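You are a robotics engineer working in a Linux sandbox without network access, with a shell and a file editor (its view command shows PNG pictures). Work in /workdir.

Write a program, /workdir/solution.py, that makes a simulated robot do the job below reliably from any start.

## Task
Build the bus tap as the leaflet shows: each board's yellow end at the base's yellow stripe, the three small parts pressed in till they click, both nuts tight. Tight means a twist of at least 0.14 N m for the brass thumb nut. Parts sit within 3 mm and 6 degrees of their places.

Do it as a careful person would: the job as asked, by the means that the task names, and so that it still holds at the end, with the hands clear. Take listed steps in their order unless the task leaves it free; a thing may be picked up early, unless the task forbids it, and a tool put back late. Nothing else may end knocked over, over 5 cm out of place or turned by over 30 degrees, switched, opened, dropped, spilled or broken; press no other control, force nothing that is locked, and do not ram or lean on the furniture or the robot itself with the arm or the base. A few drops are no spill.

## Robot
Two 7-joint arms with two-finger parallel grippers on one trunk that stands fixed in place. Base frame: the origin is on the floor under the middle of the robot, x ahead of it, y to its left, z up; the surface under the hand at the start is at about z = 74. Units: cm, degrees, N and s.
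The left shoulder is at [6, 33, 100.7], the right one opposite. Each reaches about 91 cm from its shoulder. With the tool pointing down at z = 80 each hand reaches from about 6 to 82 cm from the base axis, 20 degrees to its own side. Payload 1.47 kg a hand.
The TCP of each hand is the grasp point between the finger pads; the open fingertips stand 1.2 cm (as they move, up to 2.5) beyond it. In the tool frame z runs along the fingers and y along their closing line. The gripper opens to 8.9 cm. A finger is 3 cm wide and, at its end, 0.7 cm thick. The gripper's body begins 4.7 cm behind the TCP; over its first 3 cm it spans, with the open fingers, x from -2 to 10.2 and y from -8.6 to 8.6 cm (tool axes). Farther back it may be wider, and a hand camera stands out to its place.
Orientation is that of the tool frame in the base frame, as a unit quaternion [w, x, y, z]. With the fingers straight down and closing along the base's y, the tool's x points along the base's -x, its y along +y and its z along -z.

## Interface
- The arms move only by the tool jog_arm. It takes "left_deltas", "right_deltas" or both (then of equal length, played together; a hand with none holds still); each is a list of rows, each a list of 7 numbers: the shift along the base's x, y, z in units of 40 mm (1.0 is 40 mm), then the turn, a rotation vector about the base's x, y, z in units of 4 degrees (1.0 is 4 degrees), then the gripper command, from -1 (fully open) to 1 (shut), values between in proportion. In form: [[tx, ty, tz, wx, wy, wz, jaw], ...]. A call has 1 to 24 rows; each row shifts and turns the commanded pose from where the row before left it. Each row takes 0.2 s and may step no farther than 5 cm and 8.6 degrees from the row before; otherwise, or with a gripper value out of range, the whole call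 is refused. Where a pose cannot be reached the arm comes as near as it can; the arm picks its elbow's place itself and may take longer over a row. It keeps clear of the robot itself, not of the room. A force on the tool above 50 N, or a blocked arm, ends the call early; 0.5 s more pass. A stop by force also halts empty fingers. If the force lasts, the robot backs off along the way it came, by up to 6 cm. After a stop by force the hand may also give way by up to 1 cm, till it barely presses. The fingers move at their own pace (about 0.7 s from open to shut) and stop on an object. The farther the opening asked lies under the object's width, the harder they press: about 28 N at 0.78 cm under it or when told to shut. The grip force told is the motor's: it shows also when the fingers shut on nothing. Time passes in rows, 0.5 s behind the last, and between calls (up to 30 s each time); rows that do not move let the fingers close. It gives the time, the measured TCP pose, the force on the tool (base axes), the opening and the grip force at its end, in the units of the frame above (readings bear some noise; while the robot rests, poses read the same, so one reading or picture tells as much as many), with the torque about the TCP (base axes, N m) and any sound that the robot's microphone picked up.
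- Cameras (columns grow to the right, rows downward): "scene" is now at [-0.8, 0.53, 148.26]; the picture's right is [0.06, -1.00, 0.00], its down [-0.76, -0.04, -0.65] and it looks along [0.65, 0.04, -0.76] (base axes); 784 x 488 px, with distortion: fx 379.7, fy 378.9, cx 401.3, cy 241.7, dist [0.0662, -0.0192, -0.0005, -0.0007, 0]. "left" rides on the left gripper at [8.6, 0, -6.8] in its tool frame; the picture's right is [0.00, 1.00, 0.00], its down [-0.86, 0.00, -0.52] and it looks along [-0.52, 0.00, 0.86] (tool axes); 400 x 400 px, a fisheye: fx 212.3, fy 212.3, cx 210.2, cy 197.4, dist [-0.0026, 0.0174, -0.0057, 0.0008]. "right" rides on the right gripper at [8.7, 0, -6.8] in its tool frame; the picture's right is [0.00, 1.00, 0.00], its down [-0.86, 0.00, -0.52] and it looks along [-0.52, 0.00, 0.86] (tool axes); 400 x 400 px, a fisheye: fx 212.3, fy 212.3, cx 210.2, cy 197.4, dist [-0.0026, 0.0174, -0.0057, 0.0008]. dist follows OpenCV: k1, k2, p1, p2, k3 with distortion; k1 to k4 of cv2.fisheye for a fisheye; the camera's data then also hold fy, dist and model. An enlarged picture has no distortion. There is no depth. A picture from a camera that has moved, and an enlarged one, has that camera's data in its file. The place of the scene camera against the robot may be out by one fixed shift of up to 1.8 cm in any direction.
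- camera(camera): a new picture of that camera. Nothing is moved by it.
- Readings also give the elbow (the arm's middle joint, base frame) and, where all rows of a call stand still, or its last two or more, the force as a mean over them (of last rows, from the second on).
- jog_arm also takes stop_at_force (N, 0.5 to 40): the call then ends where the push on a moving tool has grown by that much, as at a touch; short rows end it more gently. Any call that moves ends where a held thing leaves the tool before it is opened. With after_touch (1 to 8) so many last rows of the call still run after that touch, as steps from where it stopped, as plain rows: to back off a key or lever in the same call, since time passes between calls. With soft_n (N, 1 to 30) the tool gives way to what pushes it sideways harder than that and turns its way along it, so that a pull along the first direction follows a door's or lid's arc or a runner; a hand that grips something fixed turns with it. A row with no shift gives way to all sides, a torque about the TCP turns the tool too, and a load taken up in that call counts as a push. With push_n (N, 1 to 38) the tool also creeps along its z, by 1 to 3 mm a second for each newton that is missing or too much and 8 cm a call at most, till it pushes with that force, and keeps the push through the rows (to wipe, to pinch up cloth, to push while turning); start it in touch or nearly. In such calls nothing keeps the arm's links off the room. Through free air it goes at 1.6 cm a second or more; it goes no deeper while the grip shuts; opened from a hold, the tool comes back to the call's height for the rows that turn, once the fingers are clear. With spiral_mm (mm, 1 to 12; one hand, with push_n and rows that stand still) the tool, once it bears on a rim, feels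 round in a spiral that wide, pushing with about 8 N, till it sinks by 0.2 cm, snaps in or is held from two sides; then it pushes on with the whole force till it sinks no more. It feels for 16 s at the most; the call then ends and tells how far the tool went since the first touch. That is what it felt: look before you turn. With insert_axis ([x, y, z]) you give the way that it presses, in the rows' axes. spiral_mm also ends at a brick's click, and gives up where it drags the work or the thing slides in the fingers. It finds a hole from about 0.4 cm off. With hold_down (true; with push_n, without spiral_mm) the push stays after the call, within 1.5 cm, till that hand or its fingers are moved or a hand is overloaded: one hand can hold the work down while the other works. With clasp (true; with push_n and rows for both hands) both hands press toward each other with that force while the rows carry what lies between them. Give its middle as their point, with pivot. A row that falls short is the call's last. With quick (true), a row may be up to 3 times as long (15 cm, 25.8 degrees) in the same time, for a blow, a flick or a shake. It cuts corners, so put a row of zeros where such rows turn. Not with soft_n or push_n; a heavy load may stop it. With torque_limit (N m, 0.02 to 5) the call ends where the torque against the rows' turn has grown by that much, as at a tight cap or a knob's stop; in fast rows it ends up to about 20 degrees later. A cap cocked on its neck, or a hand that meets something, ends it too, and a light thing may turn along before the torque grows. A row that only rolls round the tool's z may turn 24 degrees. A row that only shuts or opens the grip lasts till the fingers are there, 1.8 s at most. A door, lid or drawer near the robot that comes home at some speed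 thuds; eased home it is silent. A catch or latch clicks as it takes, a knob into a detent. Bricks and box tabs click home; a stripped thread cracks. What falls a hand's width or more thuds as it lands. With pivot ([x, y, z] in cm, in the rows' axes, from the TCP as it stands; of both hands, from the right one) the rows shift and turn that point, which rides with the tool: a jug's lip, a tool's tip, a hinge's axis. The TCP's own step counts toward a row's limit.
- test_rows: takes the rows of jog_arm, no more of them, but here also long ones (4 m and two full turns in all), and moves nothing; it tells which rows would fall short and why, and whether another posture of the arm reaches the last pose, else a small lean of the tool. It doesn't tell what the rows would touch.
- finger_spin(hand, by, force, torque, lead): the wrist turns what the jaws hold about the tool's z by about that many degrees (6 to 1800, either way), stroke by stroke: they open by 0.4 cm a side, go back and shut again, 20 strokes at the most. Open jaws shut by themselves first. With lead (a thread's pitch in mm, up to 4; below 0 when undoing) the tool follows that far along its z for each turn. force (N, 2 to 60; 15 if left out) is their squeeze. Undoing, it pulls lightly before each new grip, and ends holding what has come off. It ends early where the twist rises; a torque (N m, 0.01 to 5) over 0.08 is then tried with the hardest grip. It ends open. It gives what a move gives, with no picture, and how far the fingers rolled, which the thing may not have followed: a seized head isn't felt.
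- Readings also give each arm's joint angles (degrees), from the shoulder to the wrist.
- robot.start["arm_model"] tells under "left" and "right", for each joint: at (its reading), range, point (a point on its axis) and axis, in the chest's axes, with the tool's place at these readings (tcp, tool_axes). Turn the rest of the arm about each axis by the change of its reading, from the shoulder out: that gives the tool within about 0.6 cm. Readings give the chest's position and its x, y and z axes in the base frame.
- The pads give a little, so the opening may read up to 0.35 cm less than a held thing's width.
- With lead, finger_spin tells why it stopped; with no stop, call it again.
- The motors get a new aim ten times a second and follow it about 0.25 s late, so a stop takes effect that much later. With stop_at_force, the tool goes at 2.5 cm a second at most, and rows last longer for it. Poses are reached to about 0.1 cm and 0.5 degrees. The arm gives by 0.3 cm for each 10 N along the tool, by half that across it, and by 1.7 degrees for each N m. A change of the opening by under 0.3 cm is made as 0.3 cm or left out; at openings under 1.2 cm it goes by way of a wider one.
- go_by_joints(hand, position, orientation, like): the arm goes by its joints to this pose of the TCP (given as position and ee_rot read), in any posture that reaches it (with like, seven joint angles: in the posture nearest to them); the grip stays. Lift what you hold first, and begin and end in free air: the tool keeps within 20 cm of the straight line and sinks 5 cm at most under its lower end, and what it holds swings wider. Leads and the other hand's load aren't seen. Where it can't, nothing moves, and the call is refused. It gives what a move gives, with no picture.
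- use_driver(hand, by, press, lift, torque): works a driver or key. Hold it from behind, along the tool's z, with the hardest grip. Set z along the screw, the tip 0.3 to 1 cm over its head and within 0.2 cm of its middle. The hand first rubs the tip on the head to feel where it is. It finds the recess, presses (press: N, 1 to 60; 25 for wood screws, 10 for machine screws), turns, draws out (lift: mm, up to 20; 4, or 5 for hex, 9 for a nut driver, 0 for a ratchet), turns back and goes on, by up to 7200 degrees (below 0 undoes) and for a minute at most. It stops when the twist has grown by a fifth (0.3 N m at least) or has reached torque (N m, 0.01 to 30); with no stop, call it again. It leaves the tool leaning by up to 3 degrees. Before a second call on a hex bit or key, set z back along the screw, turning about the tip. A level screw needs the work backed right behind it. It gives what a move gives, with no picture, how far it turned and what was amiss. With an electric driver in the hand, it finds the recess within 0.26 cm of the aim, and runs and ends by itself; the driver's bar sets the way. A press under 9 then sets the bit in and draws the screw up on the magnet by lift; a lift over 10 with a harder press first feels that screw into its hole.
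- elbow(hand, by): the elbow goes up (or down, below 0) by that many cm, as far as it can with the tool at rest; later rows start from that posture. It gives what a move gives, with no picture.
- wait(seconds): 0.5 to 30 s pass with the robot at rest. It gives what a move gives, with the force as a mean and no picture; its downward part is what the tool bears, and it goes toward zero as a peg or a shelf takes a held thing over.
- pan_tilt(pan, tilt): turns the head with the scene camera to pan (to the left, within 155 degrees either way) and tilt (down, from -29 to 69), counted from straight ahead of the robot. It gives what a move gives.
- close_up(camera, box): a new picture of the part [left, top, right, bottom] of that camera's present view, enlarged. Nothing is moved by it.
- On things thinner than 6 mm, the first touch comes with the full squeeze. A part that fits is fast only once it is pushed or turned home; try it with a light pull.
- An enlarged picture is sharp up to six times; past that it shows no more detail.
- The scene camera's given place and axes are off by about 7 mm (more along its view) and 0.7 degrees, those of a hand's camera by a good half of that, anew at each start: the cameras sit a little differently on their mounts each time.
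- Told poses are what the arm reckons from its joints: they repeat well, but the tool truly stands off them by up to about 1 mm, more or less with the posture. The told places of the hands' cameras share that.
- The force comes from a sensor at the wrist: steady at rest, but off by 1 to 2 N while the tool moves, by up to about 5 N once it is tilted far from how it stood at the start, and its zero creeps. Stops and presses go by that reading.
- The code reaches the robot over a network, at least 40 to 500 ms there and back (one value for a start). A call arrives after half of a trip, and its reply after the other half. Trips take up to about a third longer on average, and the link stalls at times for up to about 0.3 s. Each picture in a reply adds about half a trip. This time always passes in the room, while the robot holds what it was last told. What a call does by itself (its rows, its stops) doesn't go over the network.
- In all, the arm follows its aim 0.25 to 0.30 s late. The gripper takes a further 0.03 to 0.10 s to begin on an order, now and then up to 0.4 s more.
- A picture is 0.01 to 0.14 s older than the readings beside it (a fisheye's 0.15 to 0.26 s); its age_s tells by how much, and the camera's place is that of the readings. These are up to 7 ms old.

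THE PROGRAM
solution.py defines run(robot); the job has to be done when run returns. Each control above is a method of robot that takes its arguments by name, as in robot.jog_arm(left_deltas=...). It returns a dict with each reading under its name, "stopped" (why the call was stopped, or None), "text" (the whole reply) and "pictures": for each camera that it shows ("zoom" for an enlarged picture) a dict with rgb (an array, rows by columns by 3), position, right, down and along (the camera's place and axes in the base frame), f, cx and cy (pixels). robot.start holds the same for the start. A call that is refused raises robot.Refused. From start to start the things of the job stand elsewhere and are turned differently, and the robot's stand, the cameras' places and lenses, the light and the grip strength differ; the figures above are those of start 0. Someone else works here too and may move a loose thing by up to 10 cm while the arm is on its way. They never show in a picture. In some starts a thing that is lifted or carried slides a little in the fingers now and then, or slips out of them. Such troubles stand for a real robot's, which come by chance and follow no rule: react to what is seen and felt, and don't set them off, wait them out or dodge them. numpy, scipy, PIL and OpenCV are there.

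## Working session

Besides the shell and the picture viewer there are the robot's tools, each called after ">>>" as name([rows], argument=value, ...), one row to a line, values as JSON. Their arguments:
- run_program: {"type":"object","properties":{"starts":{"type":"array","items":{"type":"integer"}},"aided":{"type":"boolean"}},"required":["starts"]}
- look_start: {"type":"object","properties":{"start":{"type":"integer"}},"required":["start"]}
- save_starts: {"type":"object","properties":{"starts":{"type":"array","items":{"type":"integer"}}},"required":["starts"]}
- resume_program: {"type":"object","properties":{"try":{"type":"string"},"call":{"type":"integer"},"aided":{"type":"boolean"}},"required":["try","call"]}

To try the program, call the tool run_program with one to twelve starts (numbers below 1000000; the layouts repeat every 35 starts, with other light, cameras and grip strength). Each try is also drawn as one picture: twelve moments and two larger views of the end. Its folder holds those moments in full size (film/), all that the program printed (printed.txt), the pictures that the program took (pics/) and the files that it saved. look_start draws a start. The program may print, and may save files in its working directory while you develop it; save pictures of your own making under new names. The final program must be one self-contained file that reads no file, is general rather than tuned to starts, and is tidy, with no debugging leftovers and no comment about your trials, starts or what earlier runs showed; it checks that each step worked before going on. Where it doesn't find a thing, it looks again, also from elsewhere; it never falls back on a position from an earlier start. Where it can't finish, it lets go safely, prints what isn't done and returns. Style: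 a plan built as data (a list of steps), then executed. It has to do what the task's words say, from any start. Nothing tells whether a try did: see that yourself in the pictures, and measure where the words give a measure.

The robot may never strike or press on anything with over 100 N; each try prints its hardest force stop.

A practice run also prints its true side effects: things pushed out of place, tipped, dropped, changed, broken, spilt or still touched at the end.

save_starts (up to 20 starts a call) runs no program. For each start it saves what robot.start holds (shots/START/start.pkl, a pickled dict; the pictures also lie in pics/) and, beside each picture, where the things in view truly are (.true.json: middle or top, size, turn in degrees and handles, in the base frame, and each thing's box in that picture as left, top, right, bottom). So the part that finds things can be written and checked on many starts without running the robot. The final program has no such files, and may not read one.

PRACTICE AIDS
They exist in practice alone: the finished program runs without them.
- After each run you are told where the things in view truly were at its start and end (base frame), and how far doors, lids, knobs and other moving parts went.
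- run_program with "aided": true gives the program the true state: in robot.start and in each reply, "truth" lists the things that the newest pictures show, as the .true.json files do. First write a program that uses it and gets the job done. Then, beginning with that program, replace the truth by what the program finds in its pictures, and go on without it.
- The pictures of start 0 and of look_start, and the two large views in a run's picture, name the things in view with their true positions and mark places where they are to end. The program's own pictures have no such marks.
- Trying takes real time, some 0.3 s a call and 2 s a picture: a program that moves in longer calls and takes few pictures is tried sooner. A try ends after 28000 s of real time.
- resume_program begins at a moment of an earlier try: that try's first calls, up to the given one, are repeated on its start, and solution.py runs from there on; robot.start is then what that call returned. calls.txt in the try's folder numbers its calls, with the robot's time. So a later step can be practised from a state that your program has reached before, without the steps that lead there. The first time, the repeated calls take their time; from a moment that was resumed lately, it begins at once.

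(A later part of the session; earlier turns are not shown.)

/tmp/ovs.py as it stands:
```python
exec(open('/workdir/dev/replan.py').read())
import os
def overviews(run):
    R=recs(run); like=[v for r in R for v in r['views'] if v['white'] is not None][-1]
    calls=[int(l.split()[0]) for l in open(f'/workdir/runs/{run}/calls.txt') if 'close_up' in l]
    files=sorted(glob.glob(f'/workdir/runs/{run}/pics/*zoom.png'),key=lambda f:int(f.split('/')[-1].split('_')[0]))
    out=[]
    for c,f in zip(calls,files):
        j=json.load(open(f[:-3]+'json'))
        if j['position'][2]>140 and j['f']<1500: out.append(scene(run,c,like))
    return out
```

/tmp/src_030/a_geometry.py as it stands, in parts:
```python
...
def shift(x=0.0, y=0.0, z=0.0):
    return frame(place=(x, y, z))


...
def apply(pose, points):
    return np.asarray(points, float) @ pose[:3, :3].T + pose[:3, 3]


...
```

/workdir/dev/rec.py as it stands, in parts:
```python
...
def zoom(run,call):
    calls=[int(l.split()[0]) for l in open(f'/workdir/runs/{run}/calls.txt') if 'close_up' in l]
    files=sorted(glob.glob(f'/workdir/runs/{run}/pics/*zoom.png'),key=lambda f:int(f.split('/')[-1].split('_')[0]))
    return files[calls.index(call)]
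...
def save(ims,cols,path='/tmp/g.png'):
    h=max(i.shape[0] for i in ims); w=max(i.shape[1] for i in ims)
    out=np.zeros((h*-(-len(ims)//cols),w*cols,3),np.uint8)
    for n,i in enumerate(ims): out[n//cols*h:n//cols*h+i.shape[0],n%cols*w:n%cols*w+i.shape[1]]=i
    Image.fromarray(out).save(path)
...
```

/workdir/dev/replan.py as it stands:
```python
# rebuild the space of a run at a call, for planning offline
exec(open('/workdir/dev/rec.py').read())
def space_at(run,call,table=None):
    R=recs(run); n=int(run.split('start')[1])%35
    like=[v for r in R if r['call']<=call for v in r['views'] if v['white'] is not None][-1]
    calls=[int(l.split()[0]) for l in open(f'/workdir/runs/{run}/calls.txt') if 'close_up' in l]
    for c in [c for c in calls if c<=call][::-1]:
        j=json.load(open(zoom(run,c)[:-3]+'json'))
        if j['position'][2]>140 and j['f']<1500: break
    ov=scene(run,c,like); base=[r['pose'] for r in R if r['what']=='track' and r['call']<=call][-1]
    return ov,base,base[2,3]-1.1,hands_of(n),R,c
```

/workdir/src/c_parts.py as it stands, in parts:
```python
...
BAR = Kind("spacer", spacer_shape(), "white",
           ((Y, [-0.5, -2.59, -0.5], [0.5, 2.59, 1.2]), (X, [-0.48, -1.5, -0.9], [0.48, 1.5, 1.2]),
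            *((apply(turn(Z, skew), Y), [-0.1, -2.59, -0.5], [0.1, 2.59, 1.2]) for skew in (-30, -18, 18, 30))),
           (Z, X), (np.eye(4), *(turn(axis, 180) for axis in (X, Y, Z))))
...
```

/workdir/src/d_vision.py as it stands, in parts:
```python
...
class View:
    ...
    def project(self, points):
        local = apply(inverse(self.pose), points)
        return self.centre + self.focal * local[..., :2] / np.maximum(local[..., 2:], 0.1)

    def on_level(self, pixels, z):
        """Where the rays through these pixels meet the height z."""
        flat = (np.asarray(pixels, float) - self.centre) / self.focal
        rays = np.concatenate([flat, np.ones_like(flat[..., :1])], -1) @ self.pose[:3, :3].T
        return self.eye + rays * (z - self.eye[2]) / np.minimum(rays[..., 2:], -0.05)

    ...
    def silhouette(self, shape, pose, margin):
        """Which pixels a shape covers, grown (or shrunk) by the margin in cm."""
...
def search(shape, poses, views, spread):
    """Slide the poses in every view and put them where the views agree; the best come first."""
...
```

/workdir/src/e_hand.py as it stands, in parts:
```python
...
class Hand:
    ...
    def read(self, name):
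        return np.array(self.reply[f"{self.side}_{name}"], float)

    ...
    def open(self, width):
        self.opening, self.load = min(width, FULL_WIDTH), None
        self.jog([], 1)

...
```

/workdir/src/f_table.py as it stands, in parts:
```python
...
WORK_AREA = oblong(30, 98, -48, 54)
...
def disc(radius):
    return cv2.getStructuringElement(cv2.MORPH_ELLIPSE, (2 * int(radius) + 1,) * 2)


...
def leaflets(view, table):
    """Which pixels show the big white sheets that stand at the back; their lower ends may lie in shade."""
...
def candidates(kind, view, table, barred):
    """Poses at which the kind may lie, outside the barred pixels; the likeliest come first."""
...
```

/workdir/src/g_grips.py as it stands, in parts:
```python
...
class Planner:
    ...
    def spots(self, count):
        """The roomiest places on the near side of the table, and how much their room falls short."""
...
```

```bash
cd /workdir/runs; grep -n "=====\|!!" 032_start91/log.txt | cut -c1-150; awk 'NR>=215 && NR<=330' 032_start91/log.txt | cut -c1-190 | grep -v "load\|track" | head -90
```

```text
22:[33 t69 r101] ===== stack black board [0.  0.  0.6] False
44:[74 t143 r232] ===== plug_in blue module [-1.7   0.    1.88] False
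64:[113 t214 r336] ===== plug_in red module [1.7  0.   1.88] False
84:[154 t292 r453] ===== stack spacer [-4.3   0.    1.96] False
108:[194 t373 r606] ===== stack spacer [4.3  0.   1.96] False
133:[234 t443 r763] ===== stack green board [0.   0.   3.16] False
155:[275 t512 r911] ===== plug_in purple plug [1.5  0.   4.44] False
188:[356 t676 r1197] ===== stack spacer [-4.3   0.    4.52] False
208:[396 t745 r1369] ===== stack spacer [4.3  0.   4.52] False
299:[572 t1111 r1954] !! carry_out no spacer was found where a hand can take it
300:[572 t1111 r1954] ===== stack spacer [4.3  0.   4.52] False
313:[603 t1172 r2038] !! pick the fingers did not get hold of the spacer
314:[603 t1172 r2038] !! carry_out the fingers did not get hold of the spacer
315:[603 t1172 r2038] ===== stack spacer [4.3  0.   4.52] False
333:[659 t1290 r2208] !! follow the spacer slipped out of the fingers clock: 1289.8; left_position: [33.88, 47.95, 104.0]; left_ee_rot: [0.0, -0.26, 0
334:[659 t1290 r2208] !! line_up the spacer slipped out of the fingers
335:[659 t1290 r2208] !! carry_out the spacer slipped out of the fingers
336:[659 t1290 r2208] ===== stack spacer [4.3  0.   4.52] True
362:[677 t1327 r2263] !! follow the right hand did not get where it should (it fell short) clock: 1326.8; left_position: [33.88, 47.96, 104.0]; left_e
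363:[677 t1327 r2263] !! carry_out the right hand did not get where it should (it fell short)
364:[677 t1327 r2263] ===== stack spacer [4.3  0.   4.52] True
411:[732 t1432 r2548] ===== stack brown board [0.   0.   5.72] False
433:[774 t1509 r2739] ===== stack nut [4.3  2.   6.58] False
455:[818 t1638 r3072] ===== stack nut [-4.3  -2.    6.58] False
461:[841 t1688 r3137] !! pick the fingers did not get hold of the nut
462:[841 t1688 r3137] !! carry_out the fingers did not get hold of the nut
463:[841 t1688 r3137] ===== stack nut [-4.3  -2.    6.58] False
[412 t769 r1418]   recognise spacer [412] scene 0.63 [0.55 0.94]  [ 74.08 -20.01  75.18]/[18.8 36.6 13.1]   TRUE d[14.92 -2.49  0.22] yaw159.0 tilt0
[413 t769 r1420]   recognise spacer [413] scene 0.47 [0.36 0.72]  [ 86.17 -48.58  74.59]/[123.9 -81.6 -52.7]   TRUE d[ 2.83 26.08  0.81] yaw159.0 tilt0
[414 t769 r1423]   recognise spacer [414] scene 0.65 [0.7  0.56]  [ 74.43 -11.76  74.83]/[ 177.2  -51.2 -178.2]   TRUE d[ 14.57 -10.74   0.57] yaw159.0 tilt0
[415 t769 r1426]   recognise spacer [415] scene 0.47 [0.24 1.  ]  [ 91.86 -21.47  74.6 ]/[ 98.3 -89.9 -18.3]   TRUE d[-2.86 -1.03  0.8 ] yaw159.0 tilt0
[416 t769 r1429]   recognise spacer [416] scene 0.47 [0.45 0.74]  [ 74.51 -22.16  74.74]/[ 173.3  -50.9 -175.3]   TRUE d[14.49 -0.34  0.66] yaw159.0 tilt0
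[417 t769 r1432]   recognise spacer [417] scene 0.62 [0.66 0.52]  [58.63  0.36 75.65]/[90.6  2.8 -7. ]   TRUE d[-3.33  0.04  1.45] yaw92.0 tilt2
[418 t769 r1434]   recognise spacer [418] scene 0.57 [0.4  0.96]  [63.69 33.58 74.73]/[-132.4  -76.  -132.9]   TRUE d[ -8.39 -33.18   2.37] yaw92.0 tilt2
[419 t769 r1437]   recognise spacer [419] scene 0.25 [0.01 0.8 ]  [ 61.56 -38.17  74.59]/[  2.6 -90.   70.3]   TRUE d[-5.96 29.97  2.51] yaw92.0 tilt2
[422 t783 r1443]   recognise spacer [422]  0.58 [0.46 0.85]  [ 74.17 -14.73  74.51]/[ -8.1 -81.8   8.5]   TRUE d[14.83 -7.77  0.89] yaw159.0 tilt0
[425 t787 r1451]   recognise spacer [422, 425]  0.47 [0.35 0.91]  [ 75.26 -15.05  74.09]/[-163.   -89.7  163.3]   TRUE d[13.74 -7.45  1.31] yaw159.0 tilt0
[428 t794 r1461]   recognise spacer [428]  0.59 [0.46 0.88]  [ 74.14 -21.02  74.51]/[-171.7  -89.8  172. ]   TRUE d[14.86 -1.48  0.89] yaw159.0 tilt0
[431 t800 r1470]   recognise spacer [428, 431]  0.56 [0.43 0.87]  [ 74.16 -21.05  74.4 ]/[-70.6 -86.4  70.7]   TRUE d[14.84 -1.45  1.  ] yaw159.0 tilt0
[437 t817 r1494]   recognise spacer [437]  0.63 [0.48 1.  ]  [63.15 33.81 74.92]/[-114.1  -84.1 -159.7]   TRUE d[ -7.85 -33.41   2.18] yaw92.0 tilt2
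[440 t823 r1504]   recognise spacer [437, 440]  0.44 [0.22 0.96]  [64.27 32.55 75.03]/[ 30.1 -73.1 -31.2]   TRUE d[ -8.97 -32.15   2.07] yaw92.0 tilt2
[443 t827 r1510]   recognise spacer [443]  0.71 [0.71 0.71]  [60.91 13.82 75.49]/[ 72.1 -75.5 -74. ]   TRUE d[ -5.61 -13.42   1.61] yaw92.0 tilt2
[446 t834 r1520]   recognise spacer [443, 446]  0.60 [0.55 0.73]  [60.89 13.53 74.66]/[ 166.6  -89.9 -168. ]   TRUE d[ -5.59 -13.13   2.44] yaw92.0 tilt2
[449 t840 r1530]   recognise spacer [449]  0.78 [0.7  0.98]  [ 87.02 -15.38  74.52]/[ 86.7 -81.9 -25. ]   TRUE d[ 1.98 -7.12  0.88] yaw159.0 tilt0
[449 t840 r1530]   recognise spacer [449]  0.76 [0.73 0.83]  [ 75.14 -11.87  74.39]/[-164.6  -83.8  164.1]   TRUE d[ 13.86 -10.63   1.01] yaw159.0 tilt0
[449 t840 r1530]   recognise spacer [449]  0.71 [0.58 1.  ]  [ 73.9  -20.59  74.58]/[-167.4  -89.9  167.7]   TRUE d[15.1  -1.91  0.82] yaw159.0 tilt0
[449 t840 r1531]   recognise spacer [449]  0.42 [0.33 0.63]  [58.6   0.37 74.64]/[-162.8  -79.   -81.4]   TRUE d[-3.3   0.03  2.46] yaw92.0 tilt2
[449 t840 r1531]   from hand [72.   -4.   74.01] ['[ 87.02 -15.38  74.52]/[ 86.7 -81.9 -25. ]', '[ 75.14 -11.87  74.39]/[-164.6  -83.8  164.1]']
[455 t856 r1553]   recognise spacer [455]  0.50 [0.29 1.  ]  [ 86.2  -13.47  76.78]/[-171.6  -41.4  -91.6]   TRUE d[ 2.8  -9.03 -1.38] yaw159.0 tilt0
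[459 t864 r1565]   recognise spacer [455, 459]  0.39 [0.21 0.8 ]  [ 86.32 -13.92  76.29]/[153.7 -60.2 -77.5]   TRUE d[ 2.68 -8.58 -0.89] yaw159.0 tilt0
[462 t871 r1575]   recognise spacer [462]  0.62 [0.61 0.62]  [ 74.23 -11.73  74.75]/[ 103.1  -90.  -102.8]   TRUE d[ 14.77 -10.77   0.65] yaw159.0 tilt0
[466 t880 r1589]   recognise spacer [462, 466]  0.52 [0.48 0.56]  [ 74.24 -11.74  74.57]/[116.1 -85.8  64. ]   TRUE d[ 14.76 -10.76   0.83] yaw159.0 tilt0
[469 t888 r1599]   recognise spacer [469]  0.14 [0.2 0. ]  [ 75.4  -11.02  74.58]/[-103.1  -79.6   98.1]   TRUE d[ 13.6  -11.48   0.82] yaw159.0 tilt0
[469 t888 r1599]   recognise spacer [469]  0.72 [0.64 0.92]  [ 75.11 -16.37  74.57]/[-174.2  -83.3  174.7]   TRUE d[13.89 -6.13  0.83] yaw159.0 tilt0
[469 t888 r1600]   recognise spacer [469]  0.70 [0.59 0.97]  [ 73.91 -39.04  74.61]/[ 92.7 -89.9 -92.1]   TRUE d[15.09 16.54  0.79] yaw159.0 tilt0
[469 t888 r1600]   recognise spacer [469]  0.68 [0.6  0.87]  [ 75.16 -23.41  74.48]/[-165.9  -82.5  166.4]   TRUE d[13.84  0.91  0.92] yaw159.0 tilt0
[469 t888 r1600]   from hand [ 72.   -28.    74.01] ['[ 75.11 -16.37  74.57]/[-174.2  -83.3  174.7]', '[ 73.91 -39.04  74.61]/[ 92.7 -89.9 -92.1]']
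[472 t895 r1612]   recognise spacer [472]  0.64 [0.56 0.82]  [ 74.16 -15.78  74.67]/[ 74.9 -77.9 -74.6]   TRUE d[14.84 -6.72  0.73] yaw159.0 tilt0
[475 t902 r1624]   recognise spacer [472, 475]  0.35 [0.16 0.76]  [ 74.57 -14.48  74.89]/[-150.9  -77.2 -117. ]   TRUE d[14.43 -8.02  0.51] yaw159.0 tilt0
[478 t908 r1632]   recognise spacer [478]  0.64 [0.49 1.  ]  [ 73.93 -38.98  75.64]/[-151.8  -81.6  152.1]   TRUE d[15.07 16.48 -0.24] yaw159.0 tilt0
[481 t913 r1640]   recognise spacer [478, 481]  0.54 [0.37 0.84]  [ 73.94 -39.01  75.47]/[ 94.1 -83.9 -94.2]   TRUE d[15.06 16.51 -0.07] yaw159.0 tilt0
[487 t932 r1671]   recognise spacer [487]  0.70 [0.57 1.  ]  [87.42 25.51 74.59]/[174.7 -90.  -85.5]   TRUE d[-32.12 -25.11   2.51] yaw92.0 tilt2
[487 t932 r1671]   recognise spacer [487]  0.67 [0.66 0.75]  [60.57 13.7  74.44]/[ 20.9 -80.4 157.1]   TRUE d[ -5.27 -13.3    2.66] yaw92.0 tilt2
[487 t932 r1671]   recognise spacer [487]  0.62 [0.48 0.97]  [62.36 18.25 74.87]/[ 34.5 -77.   53.3]   TRUE d[ -7.06 -17.85   2.23] yaw92.0 tilt2
[487 t932 r1672]   recognise spacer [487]  0.73 [0.61 1.  ]  [63.3  33.89 75.05]/[ 13.9 -83.3  73.8]   TRUE d[ -8.   -33.49   2.05] yaw92.0 tilt2
[487 t932 r1672]   from hand [72.   22.   74.01] ['[63.3  33.89 75.05]/[ 13.9 -83.3  73.8]', '[87.42 25.51 74.59]/[174.7 -90.  -85.5]']
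[490 t939 r1682]   recognise spacer [490]  0.70 [0.57 1.  ]  [63.43 33.81 75.05]/[-51.5 -83.1 139. ]   TRUE d[ -8.13 -33.41   2.05] yaw92.0 tilt2
[493 t945 r1692]   recognise spacer [490, 493]  0.53 [0.32 1.  ]  [63.56 33.91 74.48]/[ 20.6 -82.7  67.6]   TRUE d[ -8.26 -33.51   2.62] yaw92.0 tilt2
[496 t951 r1700]   recognise spacer [496]  0.53 [0.35 1.  ]  [88.88 25.65 74.35]/[-72.7 -82.3 173.2]   TRUE d[-33.58 -25.25   2.75] yaw92.0 tilt2
[500 t960 r1713]   recognise spacer [496, 500]  0.43 [0.19 0.95]  [87.37 25.34 77.54]/[ 150.9  -71.9 -110.5]   TRUE d[-32.07 -24.94  -0.44] yaw92.0 tilt2
[503 t967 r1725]   recognise spacer [503]  0.68 [0.54 1.  ]  [62.94 34.13 74.6 ]/[ -0.3 -90.   87. ]   TRUE d[ -7.64 -33.73   2.5 ] yaw92.0 tilt2
[503 t967 r1725]   recognise spacer [503]  0.56 [0.37 1.  ]  [84.97 58.59 74.53]/[-123.   -86.5  -66.3]   TRUE d[-29.67 -58.19   2.57] yaw92.0 tilt2
[503 t967 r1725]   recognise spacer [503]  0.66 [0.73 0.5 ]  [86.1  41.79 75.19]/[97.8 -0.5 -0. ]   TRUE d[-30.8  -41.39   1.91] yaw92.0 tilt2
[503 t967 r1726]   recognise spacer [503]  0.57 [0.61 0.48]  [87.24 52.57 75.63]/[161.9   0.3 -10.1]   TRUE d[-31.94 -52.17   1.47] yaw92.0 tilt2
[503 t967 r1726]   from hand [72.   44.   74.01] ['[62.94 34.13 74.6 ]/[ -0.3 -90.   87. ]', '[86.1  41.79 75.19]/[97.8 -0.5 -0. ]']
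[506 t975 r1737]   recognise spacer [506]  0.66 [0.51 1.  ]  [63.41 33.84 74.89]/[-112.   -84.4 -161.6]   TRUE d[ -8.11 -33.44   2.21] yaw92.0 tilt2
[509 t980 r1746]   recognise spacer [506, 509]  0.50 [0.37 0.79]  [64.27 33.85 74.54]/[ 87.1 -72.6  -0.4]   TRUE d[ -8.97 -33.45   2.56] yaw92.0 tilt2
[512 t986 r1756]   recognise spacer [512]  0.56 [0.39 0.96]  [84.61 42.32 75.68]/[ 103.3  -73.6 -103.7]   TRUE d[-29.31 -41.92   1.42] yaw92.0 tilt2
[516 t997 r1773]   recognise spacer [512, 516]  0.42 [0.22 0.87]  [84.33 42.39 75.84]/[-2.4 27.1 -0.5]   TRUE d[-29.03 -41.99   1.26] yaw92.0 tilt2
[521 t1008 r1789]   recognise spacer [521]  0.49 [0.48 0.5 ]  [ 56.84 -10.48  75.25]/[92.1  7.2 -1.5]   TRUE d[-1.24  2.28  1.85] yaw92.0 tilt2
[521 t1008 r1789]   recognise spacer [521]  0.98 [0.98 0.99]  [52.41 -7.74 74.6 ]/[ 170.6  -90.  -168.5]   TRUE d[ 3.19 -0.46  2.5 ] yaw92.0 tilt2
[521 t1008 r1789]   recognise spacer [521]  0.96 [1.   0.86]  [52.18 -0.84 74.6 ]/[-173.5  -90.   175.3]   TRUE d[3.12 1.24 2.5 ] yaw92.0 tilt2
[521 t1008 r1790]   recognise spacer [521]  0.83 [0.76 1.  ]  [54.91 -1.42 75.2 ]/[110.6  -0.   -0. ]   TRUE d[0.39 1.82 1.9 ] yaw92.0 tilt2
[521 t1008 r1790]   from hand [48.   -4.   74.01] ['[52.41 -7.74 74.6 ]/[ 170.6  -90.  -168.5]', '[52.18 -0.84 74.6 ]/[-173.5  -90.   175.3]']
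[524 t1012 r1798]   recognise spacer [524]  0.56 [0.38 1.  ]  [52.89 -9.28 74.59]/[-147.1  -90.   149.6]   TRUE d[2.71 1.08 2.51] yaw92.0 tilt2
[528 t1022 r1812]   recognise spacer [524, 528]  0.50 [0.47 0.57]  [52.14 -9.42 75.77]/[-30.6 -90.   32.5]   TRUE d[3.46 1.22 1.33] yaw92.0 tilt2
[531 t1027 r1819]   recognise spacer [531]  0.82 [0.79 0.88]  [52.15  0.4  74.6 ]/[  3.6 -86.5  -1.8]   TRUE d[3.15 0.   2.5 ] yaw92.0 tilt2
[535 t1036 r1835]   recognise spacer [531, 535]  0.42 [0.45 0.52]  [52.3   0.17 74.63]/[ 123.   -74.3 -126.7]   TRUE d[3.   0.23 2.47] yaw92.0 tilt2
[538 t1042 r1844]   recognise spacer [538]  0.57 [0.54 0.64]  [51.8  -7.12 74.59]/[  7.6 -78.7   0.6]   TRUE d[ 3.8  -1.08  2.51] yaw92.0 tilt2
[538 t1042 r1844]   recognise spacer [538]  0.75 [0.76 0.73]  [ 60.26 -38.96  74.78]/[-173.8  -86.3  174. ]   TRUE d[-4.66 30.76  2.32] yaw92.0 tilt2
[538 t1042 r1845]   recognise spacer [538]  0.54 [0.62 0.38]  [ 64.45 -37.76  74.52]/[ 97.3 -75.8  -6.5]   TRUE d[24.55 15.26  0.88] yaw159.0 tilt0
[538 t1042 r1845]   recognise spacer [538]  0.28 [0.41 0.  ]  [ 56.94 -27.85  74.58]/[ 170.3  -85.6 -168.4]   TRUE d[-1.34 19.65  2.52] yaw92.0 tilt2
[538 t1042 r1845]   from hand [ 48.   -28.    74.01] ['[ 60.26 -38.96  74.78]/[-173.8  -86.3  174. ]']
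[541 t1047 r1853]   recognise spacer [541]  0.68 [0.55 1.  ]  [ 60.52 -39.08  75.18]/[-154.6  -90.   154.9]   TRUE d[-4.92 30.88  1.92] yaw92.0 tilt2
[544 t1053 r1865]   recognise spacer [541, 544]  0.46 [0.35 0.78]  [ 60.49 -39.15  74.15]/[ -56.   -89.9 -123.7]   TRUE d[-4.89 30.95  2.95] yaw92.0 tilt2
[551 t1073 r1894]   recognise spacer [551]  0.25 [0.36 0.  ]  [63.61 31.13 75.18]/[ 86.6 -30.5   0.4]   TRUE d[ -8.31 -30.73   1.92] yaw92.0 tilt2
[551 t1073 r1894]   recognise spacer [551]  0.68 [0.57 0.94]  [61.03 11.85 74.66]/[ -7.3 -86.1  88.4]   TRUE d[ -5.73 -11.45   2.44] yaw92.0 tilt2
[551 t1073 r1894]   recognise spacer [551]  0.73 [0.63 0.98]  [60.5  13.36 74.6 ]/[ 173.7  -72.8 -177. ]   TRUE d[ -5.2  -12.96   2.5 ] yaw92.0 tilt2
[551 t1073 r1895]   recognise spacer [551]  0.56 [0.39 0.93]  [61.61 35.34 74.6 ]/[140.6 -90.  -31.7]   TRUE d[ -6.31 -34.94   2.5 ] yaw92.0 tilt2
[551 t1073 r1895]   from hand [48.   22.   74.01] ['[60.5  13.36 74.6 ]/[ 173.7  -72.8 -177. ]', '[61.03 11.85 74.66]/[ -7.3 -86.1  88.4]']
[554 t1078 r1902]   recognise spacer [554]  0.58 [0.49 0.8 ]  [60.96 13.47 74.86]/[-112.5  -73.4  -70.6]   TRUE d[ -5.66 -13.07   2.24] yaw92.0 tilt2
[557 t1084 r1912]   recognise spacer [554, 557]  0.44 [0.32 0.69]  [60.65 13.5  75.65]/[ -9.5 -73.7   6.9]   TRUE d[ -5.35 -13.1    1.45] yaw92.0 tilt2
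[560 t1088 r1917]   recognise spacer [560]  0.65 [0.61 0.75]  [61.01 13.5  75.65]/[ 58.2 -76.4 -59. ]   TRUE d[ -5.71 -13.1    1.45] yaw92.0 tilt2
[563 t1093 r1926]   recognise spacer [560, 563]  0.56 [0.47 0.75]  [60.86 13.45 74.77]/[-83.8 -78.   80.3]   TRUE d[ -5.56 -13.05   2.33] yaw92.0 tilt2
[566 t1098 r1935]   recognise spacer [566]  0.70 [0.58 1.  ]  [62.73 34.07 74.93]/[120.9 -74.3 -35.3]   TRUE d[ -7.43 -33.67   2.17] yaw92.0 tilt2
[566 t1098 r1935]   recognise spacer [566]  0.60 [0.47 0.89]  [46.94 42.17 74.57]/[-87.7 -81.6  86.6]   TRUE d[  8.36 -41.77   2.53] yaw92.0 tilt2
[566 t1098 r1935]   recognise spacer [566]  0.48 [0.35 0.8 ]  [62.32 47.08 74.67]/[-166.8  -81.  -171.8]   TRUE d[ -7.02 -46.68   2.43] yaw92.0 tilt2
[566 t1098 r1936]   recognise spacer [566]  0.49 [0.3  0.94]  [46.98 45.32 74.6 ]/[ 168.6  -90.  -169.6]   TRUE d[  8.32 -44.92   2.5 ] yaw92.0 tilt2
[566 t1098 r1936]   from hand [48.   44.   74.01] ['[62.73 34.07 74.93]/[120.9 -74.3 -35.3]']
[569 t1105 r1945]   recognise spacer [569]  0.71 [0.59 1.  ]  [63.14 33.98 74.88]/[140.7 -80.8 -53. ]   TRUE d[ -7.84 -33.58   2.22] yaw92.0 tilt2
[572 t1111 r1954]   recognise spacer [569, 572]  0.50 [0.28 1.  ]  [62.72 33.91 74.5 ]/[ -4.3 -83.8  90.9]   TRUE d[ -7.42 -33.51   2.6 ] yaw92.0 tilt2
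[572 t1111 r1954] !! carry_out no spacer was found where a hand can take it
[572 t1111 r1954] ===== stack spacer [4.3  0.   4.52] False
[576 t1117 r1966]   recognise spacer [576] scene 0.73 [0.66 0.91]  [ 73.88 -14.55  75.37]/[-7.1 38.5 -4.9]   TRUE d[15.12 -7.95  0.03] yaw159.0 tilt0
[577 t1117 r1968]   recognise spacer [577] scene 0.49 [0.41 0.93]  [87.72 25.44 74.38]/[-110.3  -79.3 -148.2]   TRUE d[-32.42 -25.04   2.72] yaw92.0 tilt2
[578 t1117 r1970]   recognise spacer [578] scene 0.60 [0.54 0.73]  [60.82 12.24 74.5 ]/[ -1.6 -83.4  90.5]   TRUE d[ -5.52 -11.84   2.6 ] yaw92.0 tilt2
[579 t1117 r1972]   recognise spacer [579] scene 0.42 [0.27 1.  ]  [86.46 43.43 74.7 ]/[-166.7  -69.4  -88.9]   TRUE d[-31.16 -43.03   2.4 ] yaw92.0 tilt2
```

```bash
cd /workdir; cat > /tmp/v6.py <<'EOF'
exec(open('/tmp/ovs.py').read())
ims=[]
for run in ('032_start91','031_start56'):
    o=overviews(run)
    for k in (7,9,10,11):
        v=o[k]; bar=leaflets(v,74); c=candidates(BAR,v,74,bar)
        rank=[(i,p[:3,3].round(1)) for i,p in enumerate(c) if np.hypot(*(p[:2,3]-[89,-22.5]))<5]
        print(run,v.id,len(c),rank)
        if k in(9,10):
            im=v.rgb.copy(); im[bar]=im[bar]*[1,.7,.7]; im=cv2.resize(im,None,fx=1,fy=1)
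            for i,p in enumerate(c[:20]): cv2.putText(im,str(i),tuple(int(a) for a in v.project(p[:3,3])),0,.4,(255,0,0),1)
            ims.append(im[:330])
save(ims,2)
EOF
python3 /tmp/v6.py; sed -n 209,215p runs/032_start91/log.txt | cut -c1-190
```

```text
[401 t753 r1384]   recognise spacer [401] scene 0.73 [0.66 0.91]  [ 73.84 -14.55  75.41]/[-5.3 38.7 -3.6]   TRUE d[15.16 -7.95 -0.01] yaw159.0 tilt0
[404 t760 r1392]   recognise spacer [404]  0.59 [0.51 0.75]  [ 74.17 -14.57  75.13]/[142.3 -90.   38. ]   TRUE d[14.83 -7.93  0.27] yaw159.0 tilt0
[408 t769 r1406]   recognise spacer [404, 408]  0.36 [0.13 0.9 ]  [ 74.72 -14.39  74.4 ]/[ -71.8  -85.5 -170. ]   TRUE d[14.28 -8.11  1.  ] yaw159.0 tilt0
[409 t769 r1409]   recognise spacer [409] scene 0.49 [0.39 0.93]  [87.69 25.43 74.39]/[-109.2  -79.7 -149.3]   TRUE d[-32.39 -25.03   2.71] yaw92.0 tilt2
[410 t769 r1412]   recognise spacer [410] scene 0.49 [0.41 0.68]  [60.39 13.12 76.  ]/[ 4.4 26.9  4.8]   TRUE d[ -5.09 -12.72   1.1 ] yaw92.0 tilt2
[411 t769 r1415]   recognise spacer [411] scene 0.48 [0.27 1.  ]  [86.28 43.36 74.74]/[-168.8  -73.5  -86.1]   TRUE d[-30.98 -42.96   2.36] yaw92.0 tilt2
[412 t769 r1418]   recognise spacer [412] scene 0.63 [0.55 0.94]  [ 74.08 -20.01  75.18]/[18.8 36.6 13.1]   TRUE d[14.92 -2.49  0.22] yaw159.0 tilt0Traceback (most recent call last):
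  File "/tmp/v6.py", line 8, in <module>
    print(run,v.id,len(c),rank)
              ^^^^
AttributeError: 'View' object has no attribute 'id'
```

View /tmp/g.png

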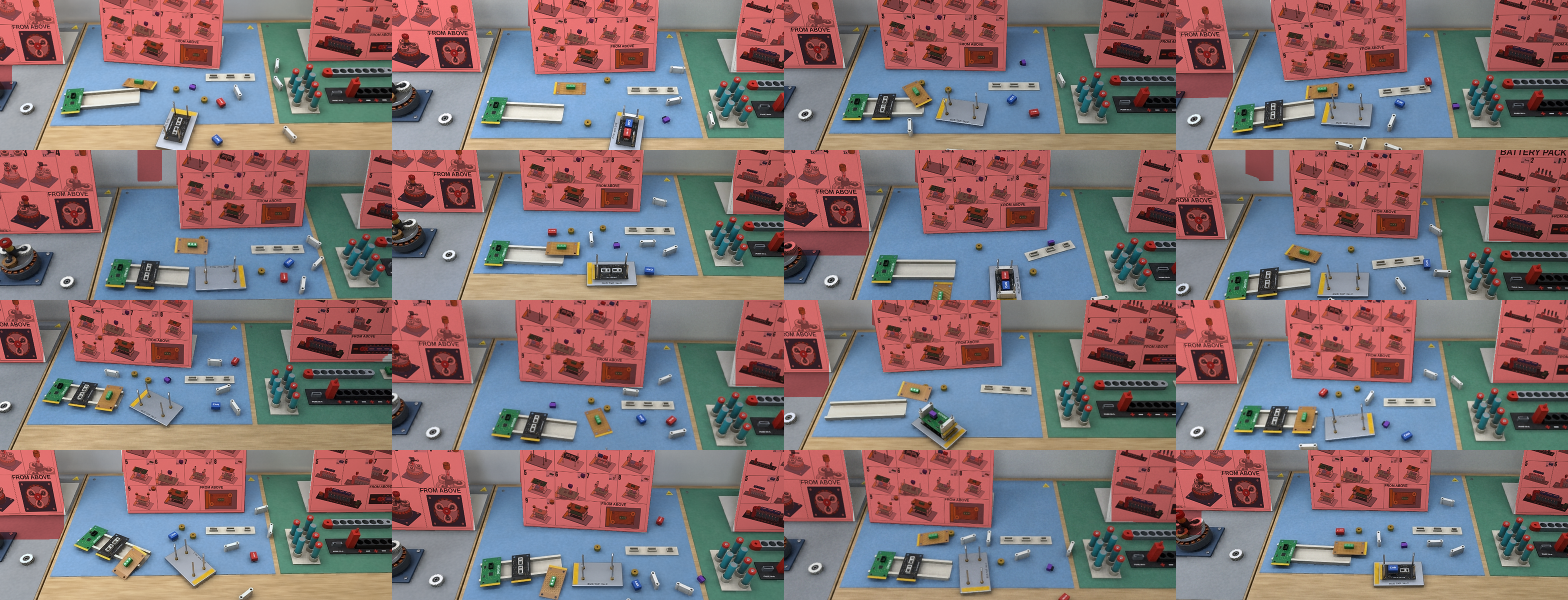

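```bash
cd /workdir; sed -i 's/print(run,v.id,/print(run,k,/' /tmp/v6.py; rm /tmp/g.png; python3 /tmp/v6.py
```

```text
032_start91 7 42 [(8, array([ 89.3, -22.5,  75.2]))]
032_start91 9 43 [(9, array([ 89.3, -22.6,  75.2]))]
032_start91 10 42 [(9, array([ 89.3, -22.6,  75.2]))]
032_start91 11 43 [(7, array([ 90.4, -22.5,  75.2]))]
031_start56 7 36 [(10, array([ 89.2, -22.3,  75.2]))]
031_start56 9 40 [(5, array([ 89.3, -22.3,  75.2]))]
031_start56 10 38 [(4, array([ 89.3, -22.3,  75.2]))]
031_start56 11 37 [(6, array([ 89.3, -22.4,  75.2]))]
```

View /tmp/g.png

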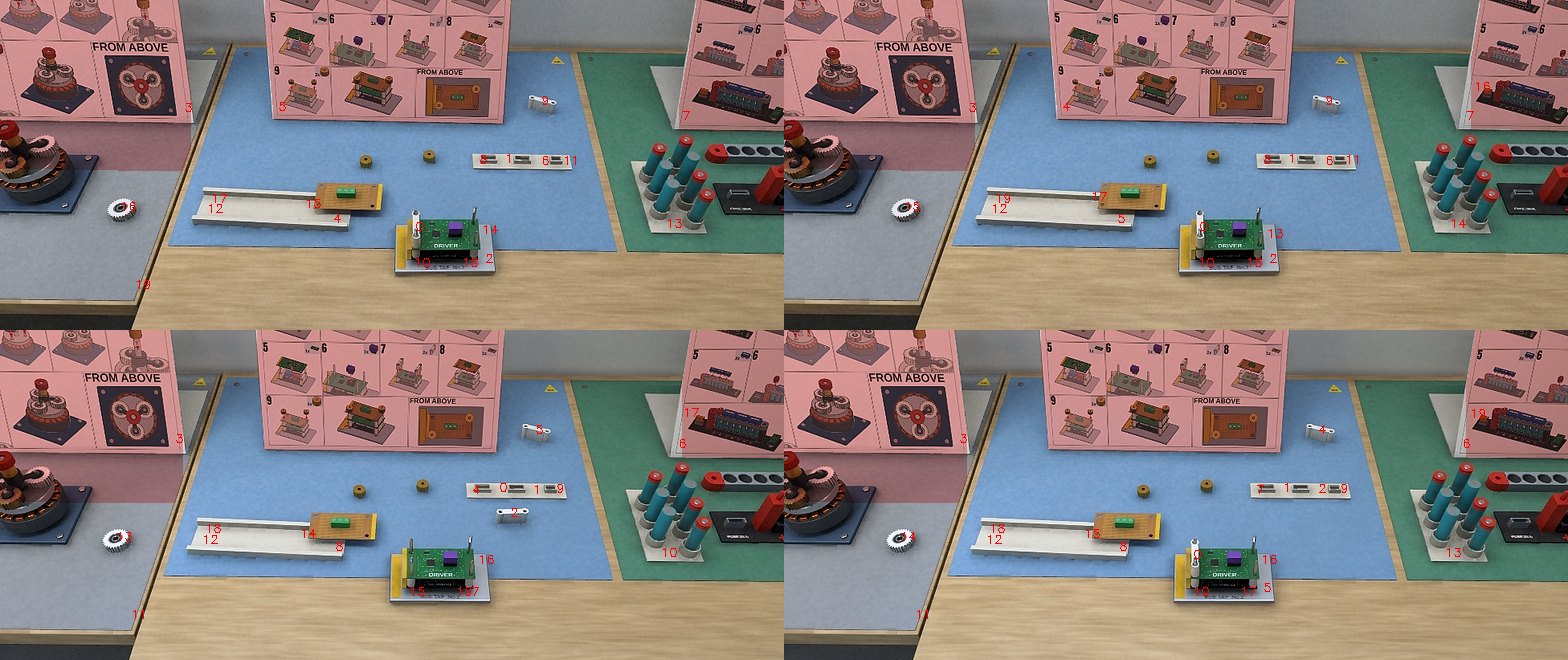

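```bash
cd /workdir; cat > /tmp/v7.py <<'EOF'
exec(open('/tmp/ovs.py').read())
def cands(kind, view, table, barred):
    tint, clutter = view.tint(kind.colour).copy(), view.clutter()
    scale = view.scale(view.on_level(view.size / 2, table))
    tint -= cv2.morphologyEx(tint, cv2.MORPH_OPEN, disc(1.6 * scale))
    tint = cv2.GaussianBlur(tint * ~barred, (0, 0), 0.5 * scale)
    peaks = np.argwhere((tint == cv2.dilate(tint, disc(1.5 * scale))) & (tint > 0.08))
    places = view.on_level(peaks[np.argsort(-tint[tuple(peaks.T)]), ::-1], table + 1.2)
    places = places[((places[:, :2] > WORK_AREA[0] - 4) & (places[:, :2] < WORK_AREA[2] + 4)).all(1)]
    anchor = kind.shape.spots[kind.shape.colours == kind.colour, :3].mean(0)
    resting, found = kind.resting(table, 15 if kind.size > 4 else 30), []
    for n,place in enumerate(places):
        poses = [shift(*(place - apply(pose, anchor))[:2]) @ pose for pose in resting]
        score, pose = search(kind.shape, poses, [view], 1.0 + 0.15 * kind.size)[0]
        own, near, far = (view.silhouette(kind.shape, pose, margin) for margin in (0, 0.5, 1.2))
        a,b = (clutter & own).sum() / max(own.sum(), 1), (clutter & far & ~near).sum() / max((far & ~near).sum(), 1)
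        found.append((score+(a-b)/5.2,score,a,b,n,place[:2].round(1),pose[:3,3].round(1),bool(barred[own].mean()>.5)))
    return sorted(found,key=lambda r:-r[0])
run='032_start91'; o=overviews(run); v=o[9]
for r in cands(BAR,v,74,leaflets(v,74))[:16]: print(np.round(r[:4],2),*r[4:])
c=v.clutter(); t=v.tint('white')
im=[v.rgb[70:200,440:600],np.dstack([c[70:200,440:600]*255]*3).astype(np.uint8),np.dstack([t[70:200,440:600]*255]*3).astype(np.uint8)]
im=[cv2.resize(i,None,fx=3,fy=3,interpolation=0) for i in im]
im.append(cv2.resize(np.array(Image.open(zoom(run,415)).convert('RGB')),(480,390)))
save(im,2)
EOF
python3 /tmp/v7.py; grep -n "scene" runs/032_start91/log.txt | grep " 8[89]\.\| 9[01]\." | cut -c1-170;  grep -n "scene" runs/031_start56/log.txt | grep "\[ 8[89]\.\|\[ 9[01]\." | cut -c1-170
```

```text
[0.76 0.73 0.76 0.62] 9 [60.7  0.5] [58.5  0.4 75.2] False
[0.74 0.68 0.61 0.28] 1 [ 74.1 -14.6] [ 74.3 -14.8  74.6] False
[0.74 0.66 0.77 0.37] 2 [ 52.7 -10.2] [ 53.  -10.2  74.6] False
[0.73 0.71 1.   0.87] 33 [84.2 41.4] [86.7 43.6 74.6] True
[0.73 0.63 0.86 0.36] 5 [60.5 13.6] [60.5 13.4 74.6] False
[0.72 0.64 0.82 0.37] 42 [87.5 27.5] [87.2 26.3 74.6] True
[0.72 0.65 0.67 0.29] 0 [ 74.2 -20.6] [ 74.1 -21.   74.6] False
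[0.7  0.63 0.98 0.62] 48 [101.9  30.6] [102.5  29.6  74.6] True
[0.69 0.64 0.99 0.74] 25 [ 84.  -46.5] [ 86.2 -48.5  74.6] True
[0.68 0.6  0.58 0.14] 8 [74.3 -9.7] [ 74.1 -10.3  74.6] False
[0.67 0.53 0.76 0.  ] 15 [ 90.6 -22.8] [ 89.3 -22.6  75.2] False
[0.66 0.58 0.83 0.38] 12 [51.4  1.1] [52.1  0.4 74.6] False
[0.64 0.55 0.59 0.14] 6 [ 74.1 -25.1] [ 74.  -24.7  74.6] False
[0.63 0.55 0.88 0.45] 16 [60.9 34.8] [62.2 33.6 74.6] False
[0.62 0.55 0.85 0.47] 4 [ 60.  -37.6] [ 60.2 -39.2  74.6] False
[0.62 0.55 0.79 0.46] 3 [ 58.  -10.3] [ 58.6 -10.   74.6] False
218:[415 t769 r1426]   recognise spacer [415] scene 0.47 [0.24 1.  ]  [ 91.86 -21.47  74.6 ]/[ 98.3 -89.9 -18.3]   TRUE d[-2.86 -1.03  0.8 ] yaw159.0 tilt0
303:[578 t1117 r1970]   recognise spacer [578] scene 0.60 [0.54 0.73]  [60.82 12.24 74.5 ]/[ -1.6 -83.4  90.5]   TRUE d[ -5.52 -11.84   2.6 ] yaw92.0 tilt2
308:[583 t1117 r1980]   recognise spacer [583] scene 0.77 [0.87 0.53]  [ 89.2  -22.64  75.23]/[159.4   0.8  -0.2]   TRUE d[-0.2   0.14  0.17] yaw159.0 tilt0
320:[612 t1181 r2065]   recognise spacer [612] scene 0.81 [0.84 0.75]  [ 89.64 -22.36  75.8 ]/[96.5  0.   0.1]   TRUE d[ 0.66 -0.14 -0.4 ] yaw96.0 tilt0
213:[430 t708 r1363]   recognise spacer [430] scene 0.60 [0.6  0.59]  [ 89.05 -22.42  75.16]/[159.3   0.6  -0.2]   TRUE d[-0.05 -0.08  0.24] yaw159.0 tilt0
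237:[474 t766 r1517]   recognise spacer [474] scene 0.77 [0.89 0.48]  [ 89.08 -22.43  75.15]/[159.    0.9  -0.2]   TRUE d[-0.08 -0.07  0.25] yaw159.0 tilt0
327:[640 t1062 r1958]   recognise spacer [640] scene 0.76 [0.88 0.48]  [ 89.2  -22.43  75.17]/[159.    0.8  -0.2]   TRUE d[-0.2  -0.07  0.23] yaw159.0 tilt0
418:[809 t1375 r2404]   recognise spacer [809] scene 0.77 [0.89 0.48]  [ 89.18 -22.43  75.17]/[159.    0.8  -0.2]   TRUE d[-0.18 -0.07  0.23] yaw159.0 tilt0
503:[947 t1615 r2811]   recognise spacer [947] scene 0.76 [0.89 0.48]  [ 89.18 -22.42  75.17]/[159.    0.8  -0.2]   TRUE d[-0.18 -0.08  0.23] yaw159.0 tilt0
589:[1106 t1916 r3283]   recognise spacer [1106] scene 0.77 [0.89 0.48]  [ 89.19 -22.41  75.17]/[159.1   0.9  -0.2]   TRUE d[-0.19 -0.09  0.23] yaw159.0 tilt0
598:[1120 t1937 r3317]   recognise spacer [1120] scene 0.27 [0.24 0.35]  [ 61.54 -37.62  74.62]/[ 89.4 -77.1   1.9]   TRUE d[-6.14 29.42  2.48] yaw90.0 tilt2
675:[1263 t2186 r3692]   recognise spacer [1263] scene 0.77 [0.89 0.48]  [ 89.2  -22.41  75.17]/[159.    0.8  -0.2]   TRUE d[-0.2  -0.09  0.23] yaw159.0 tilt0
679:[1272 t2207 r3718]   recognise spacer [1272] scene 0.30 [0. 1.]  [ 88.17 -47.47  74.56]/[  0. -90.  80.]   TRUE d[ 0.83 24.97  0.84] yaw159.0 tilt0
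```

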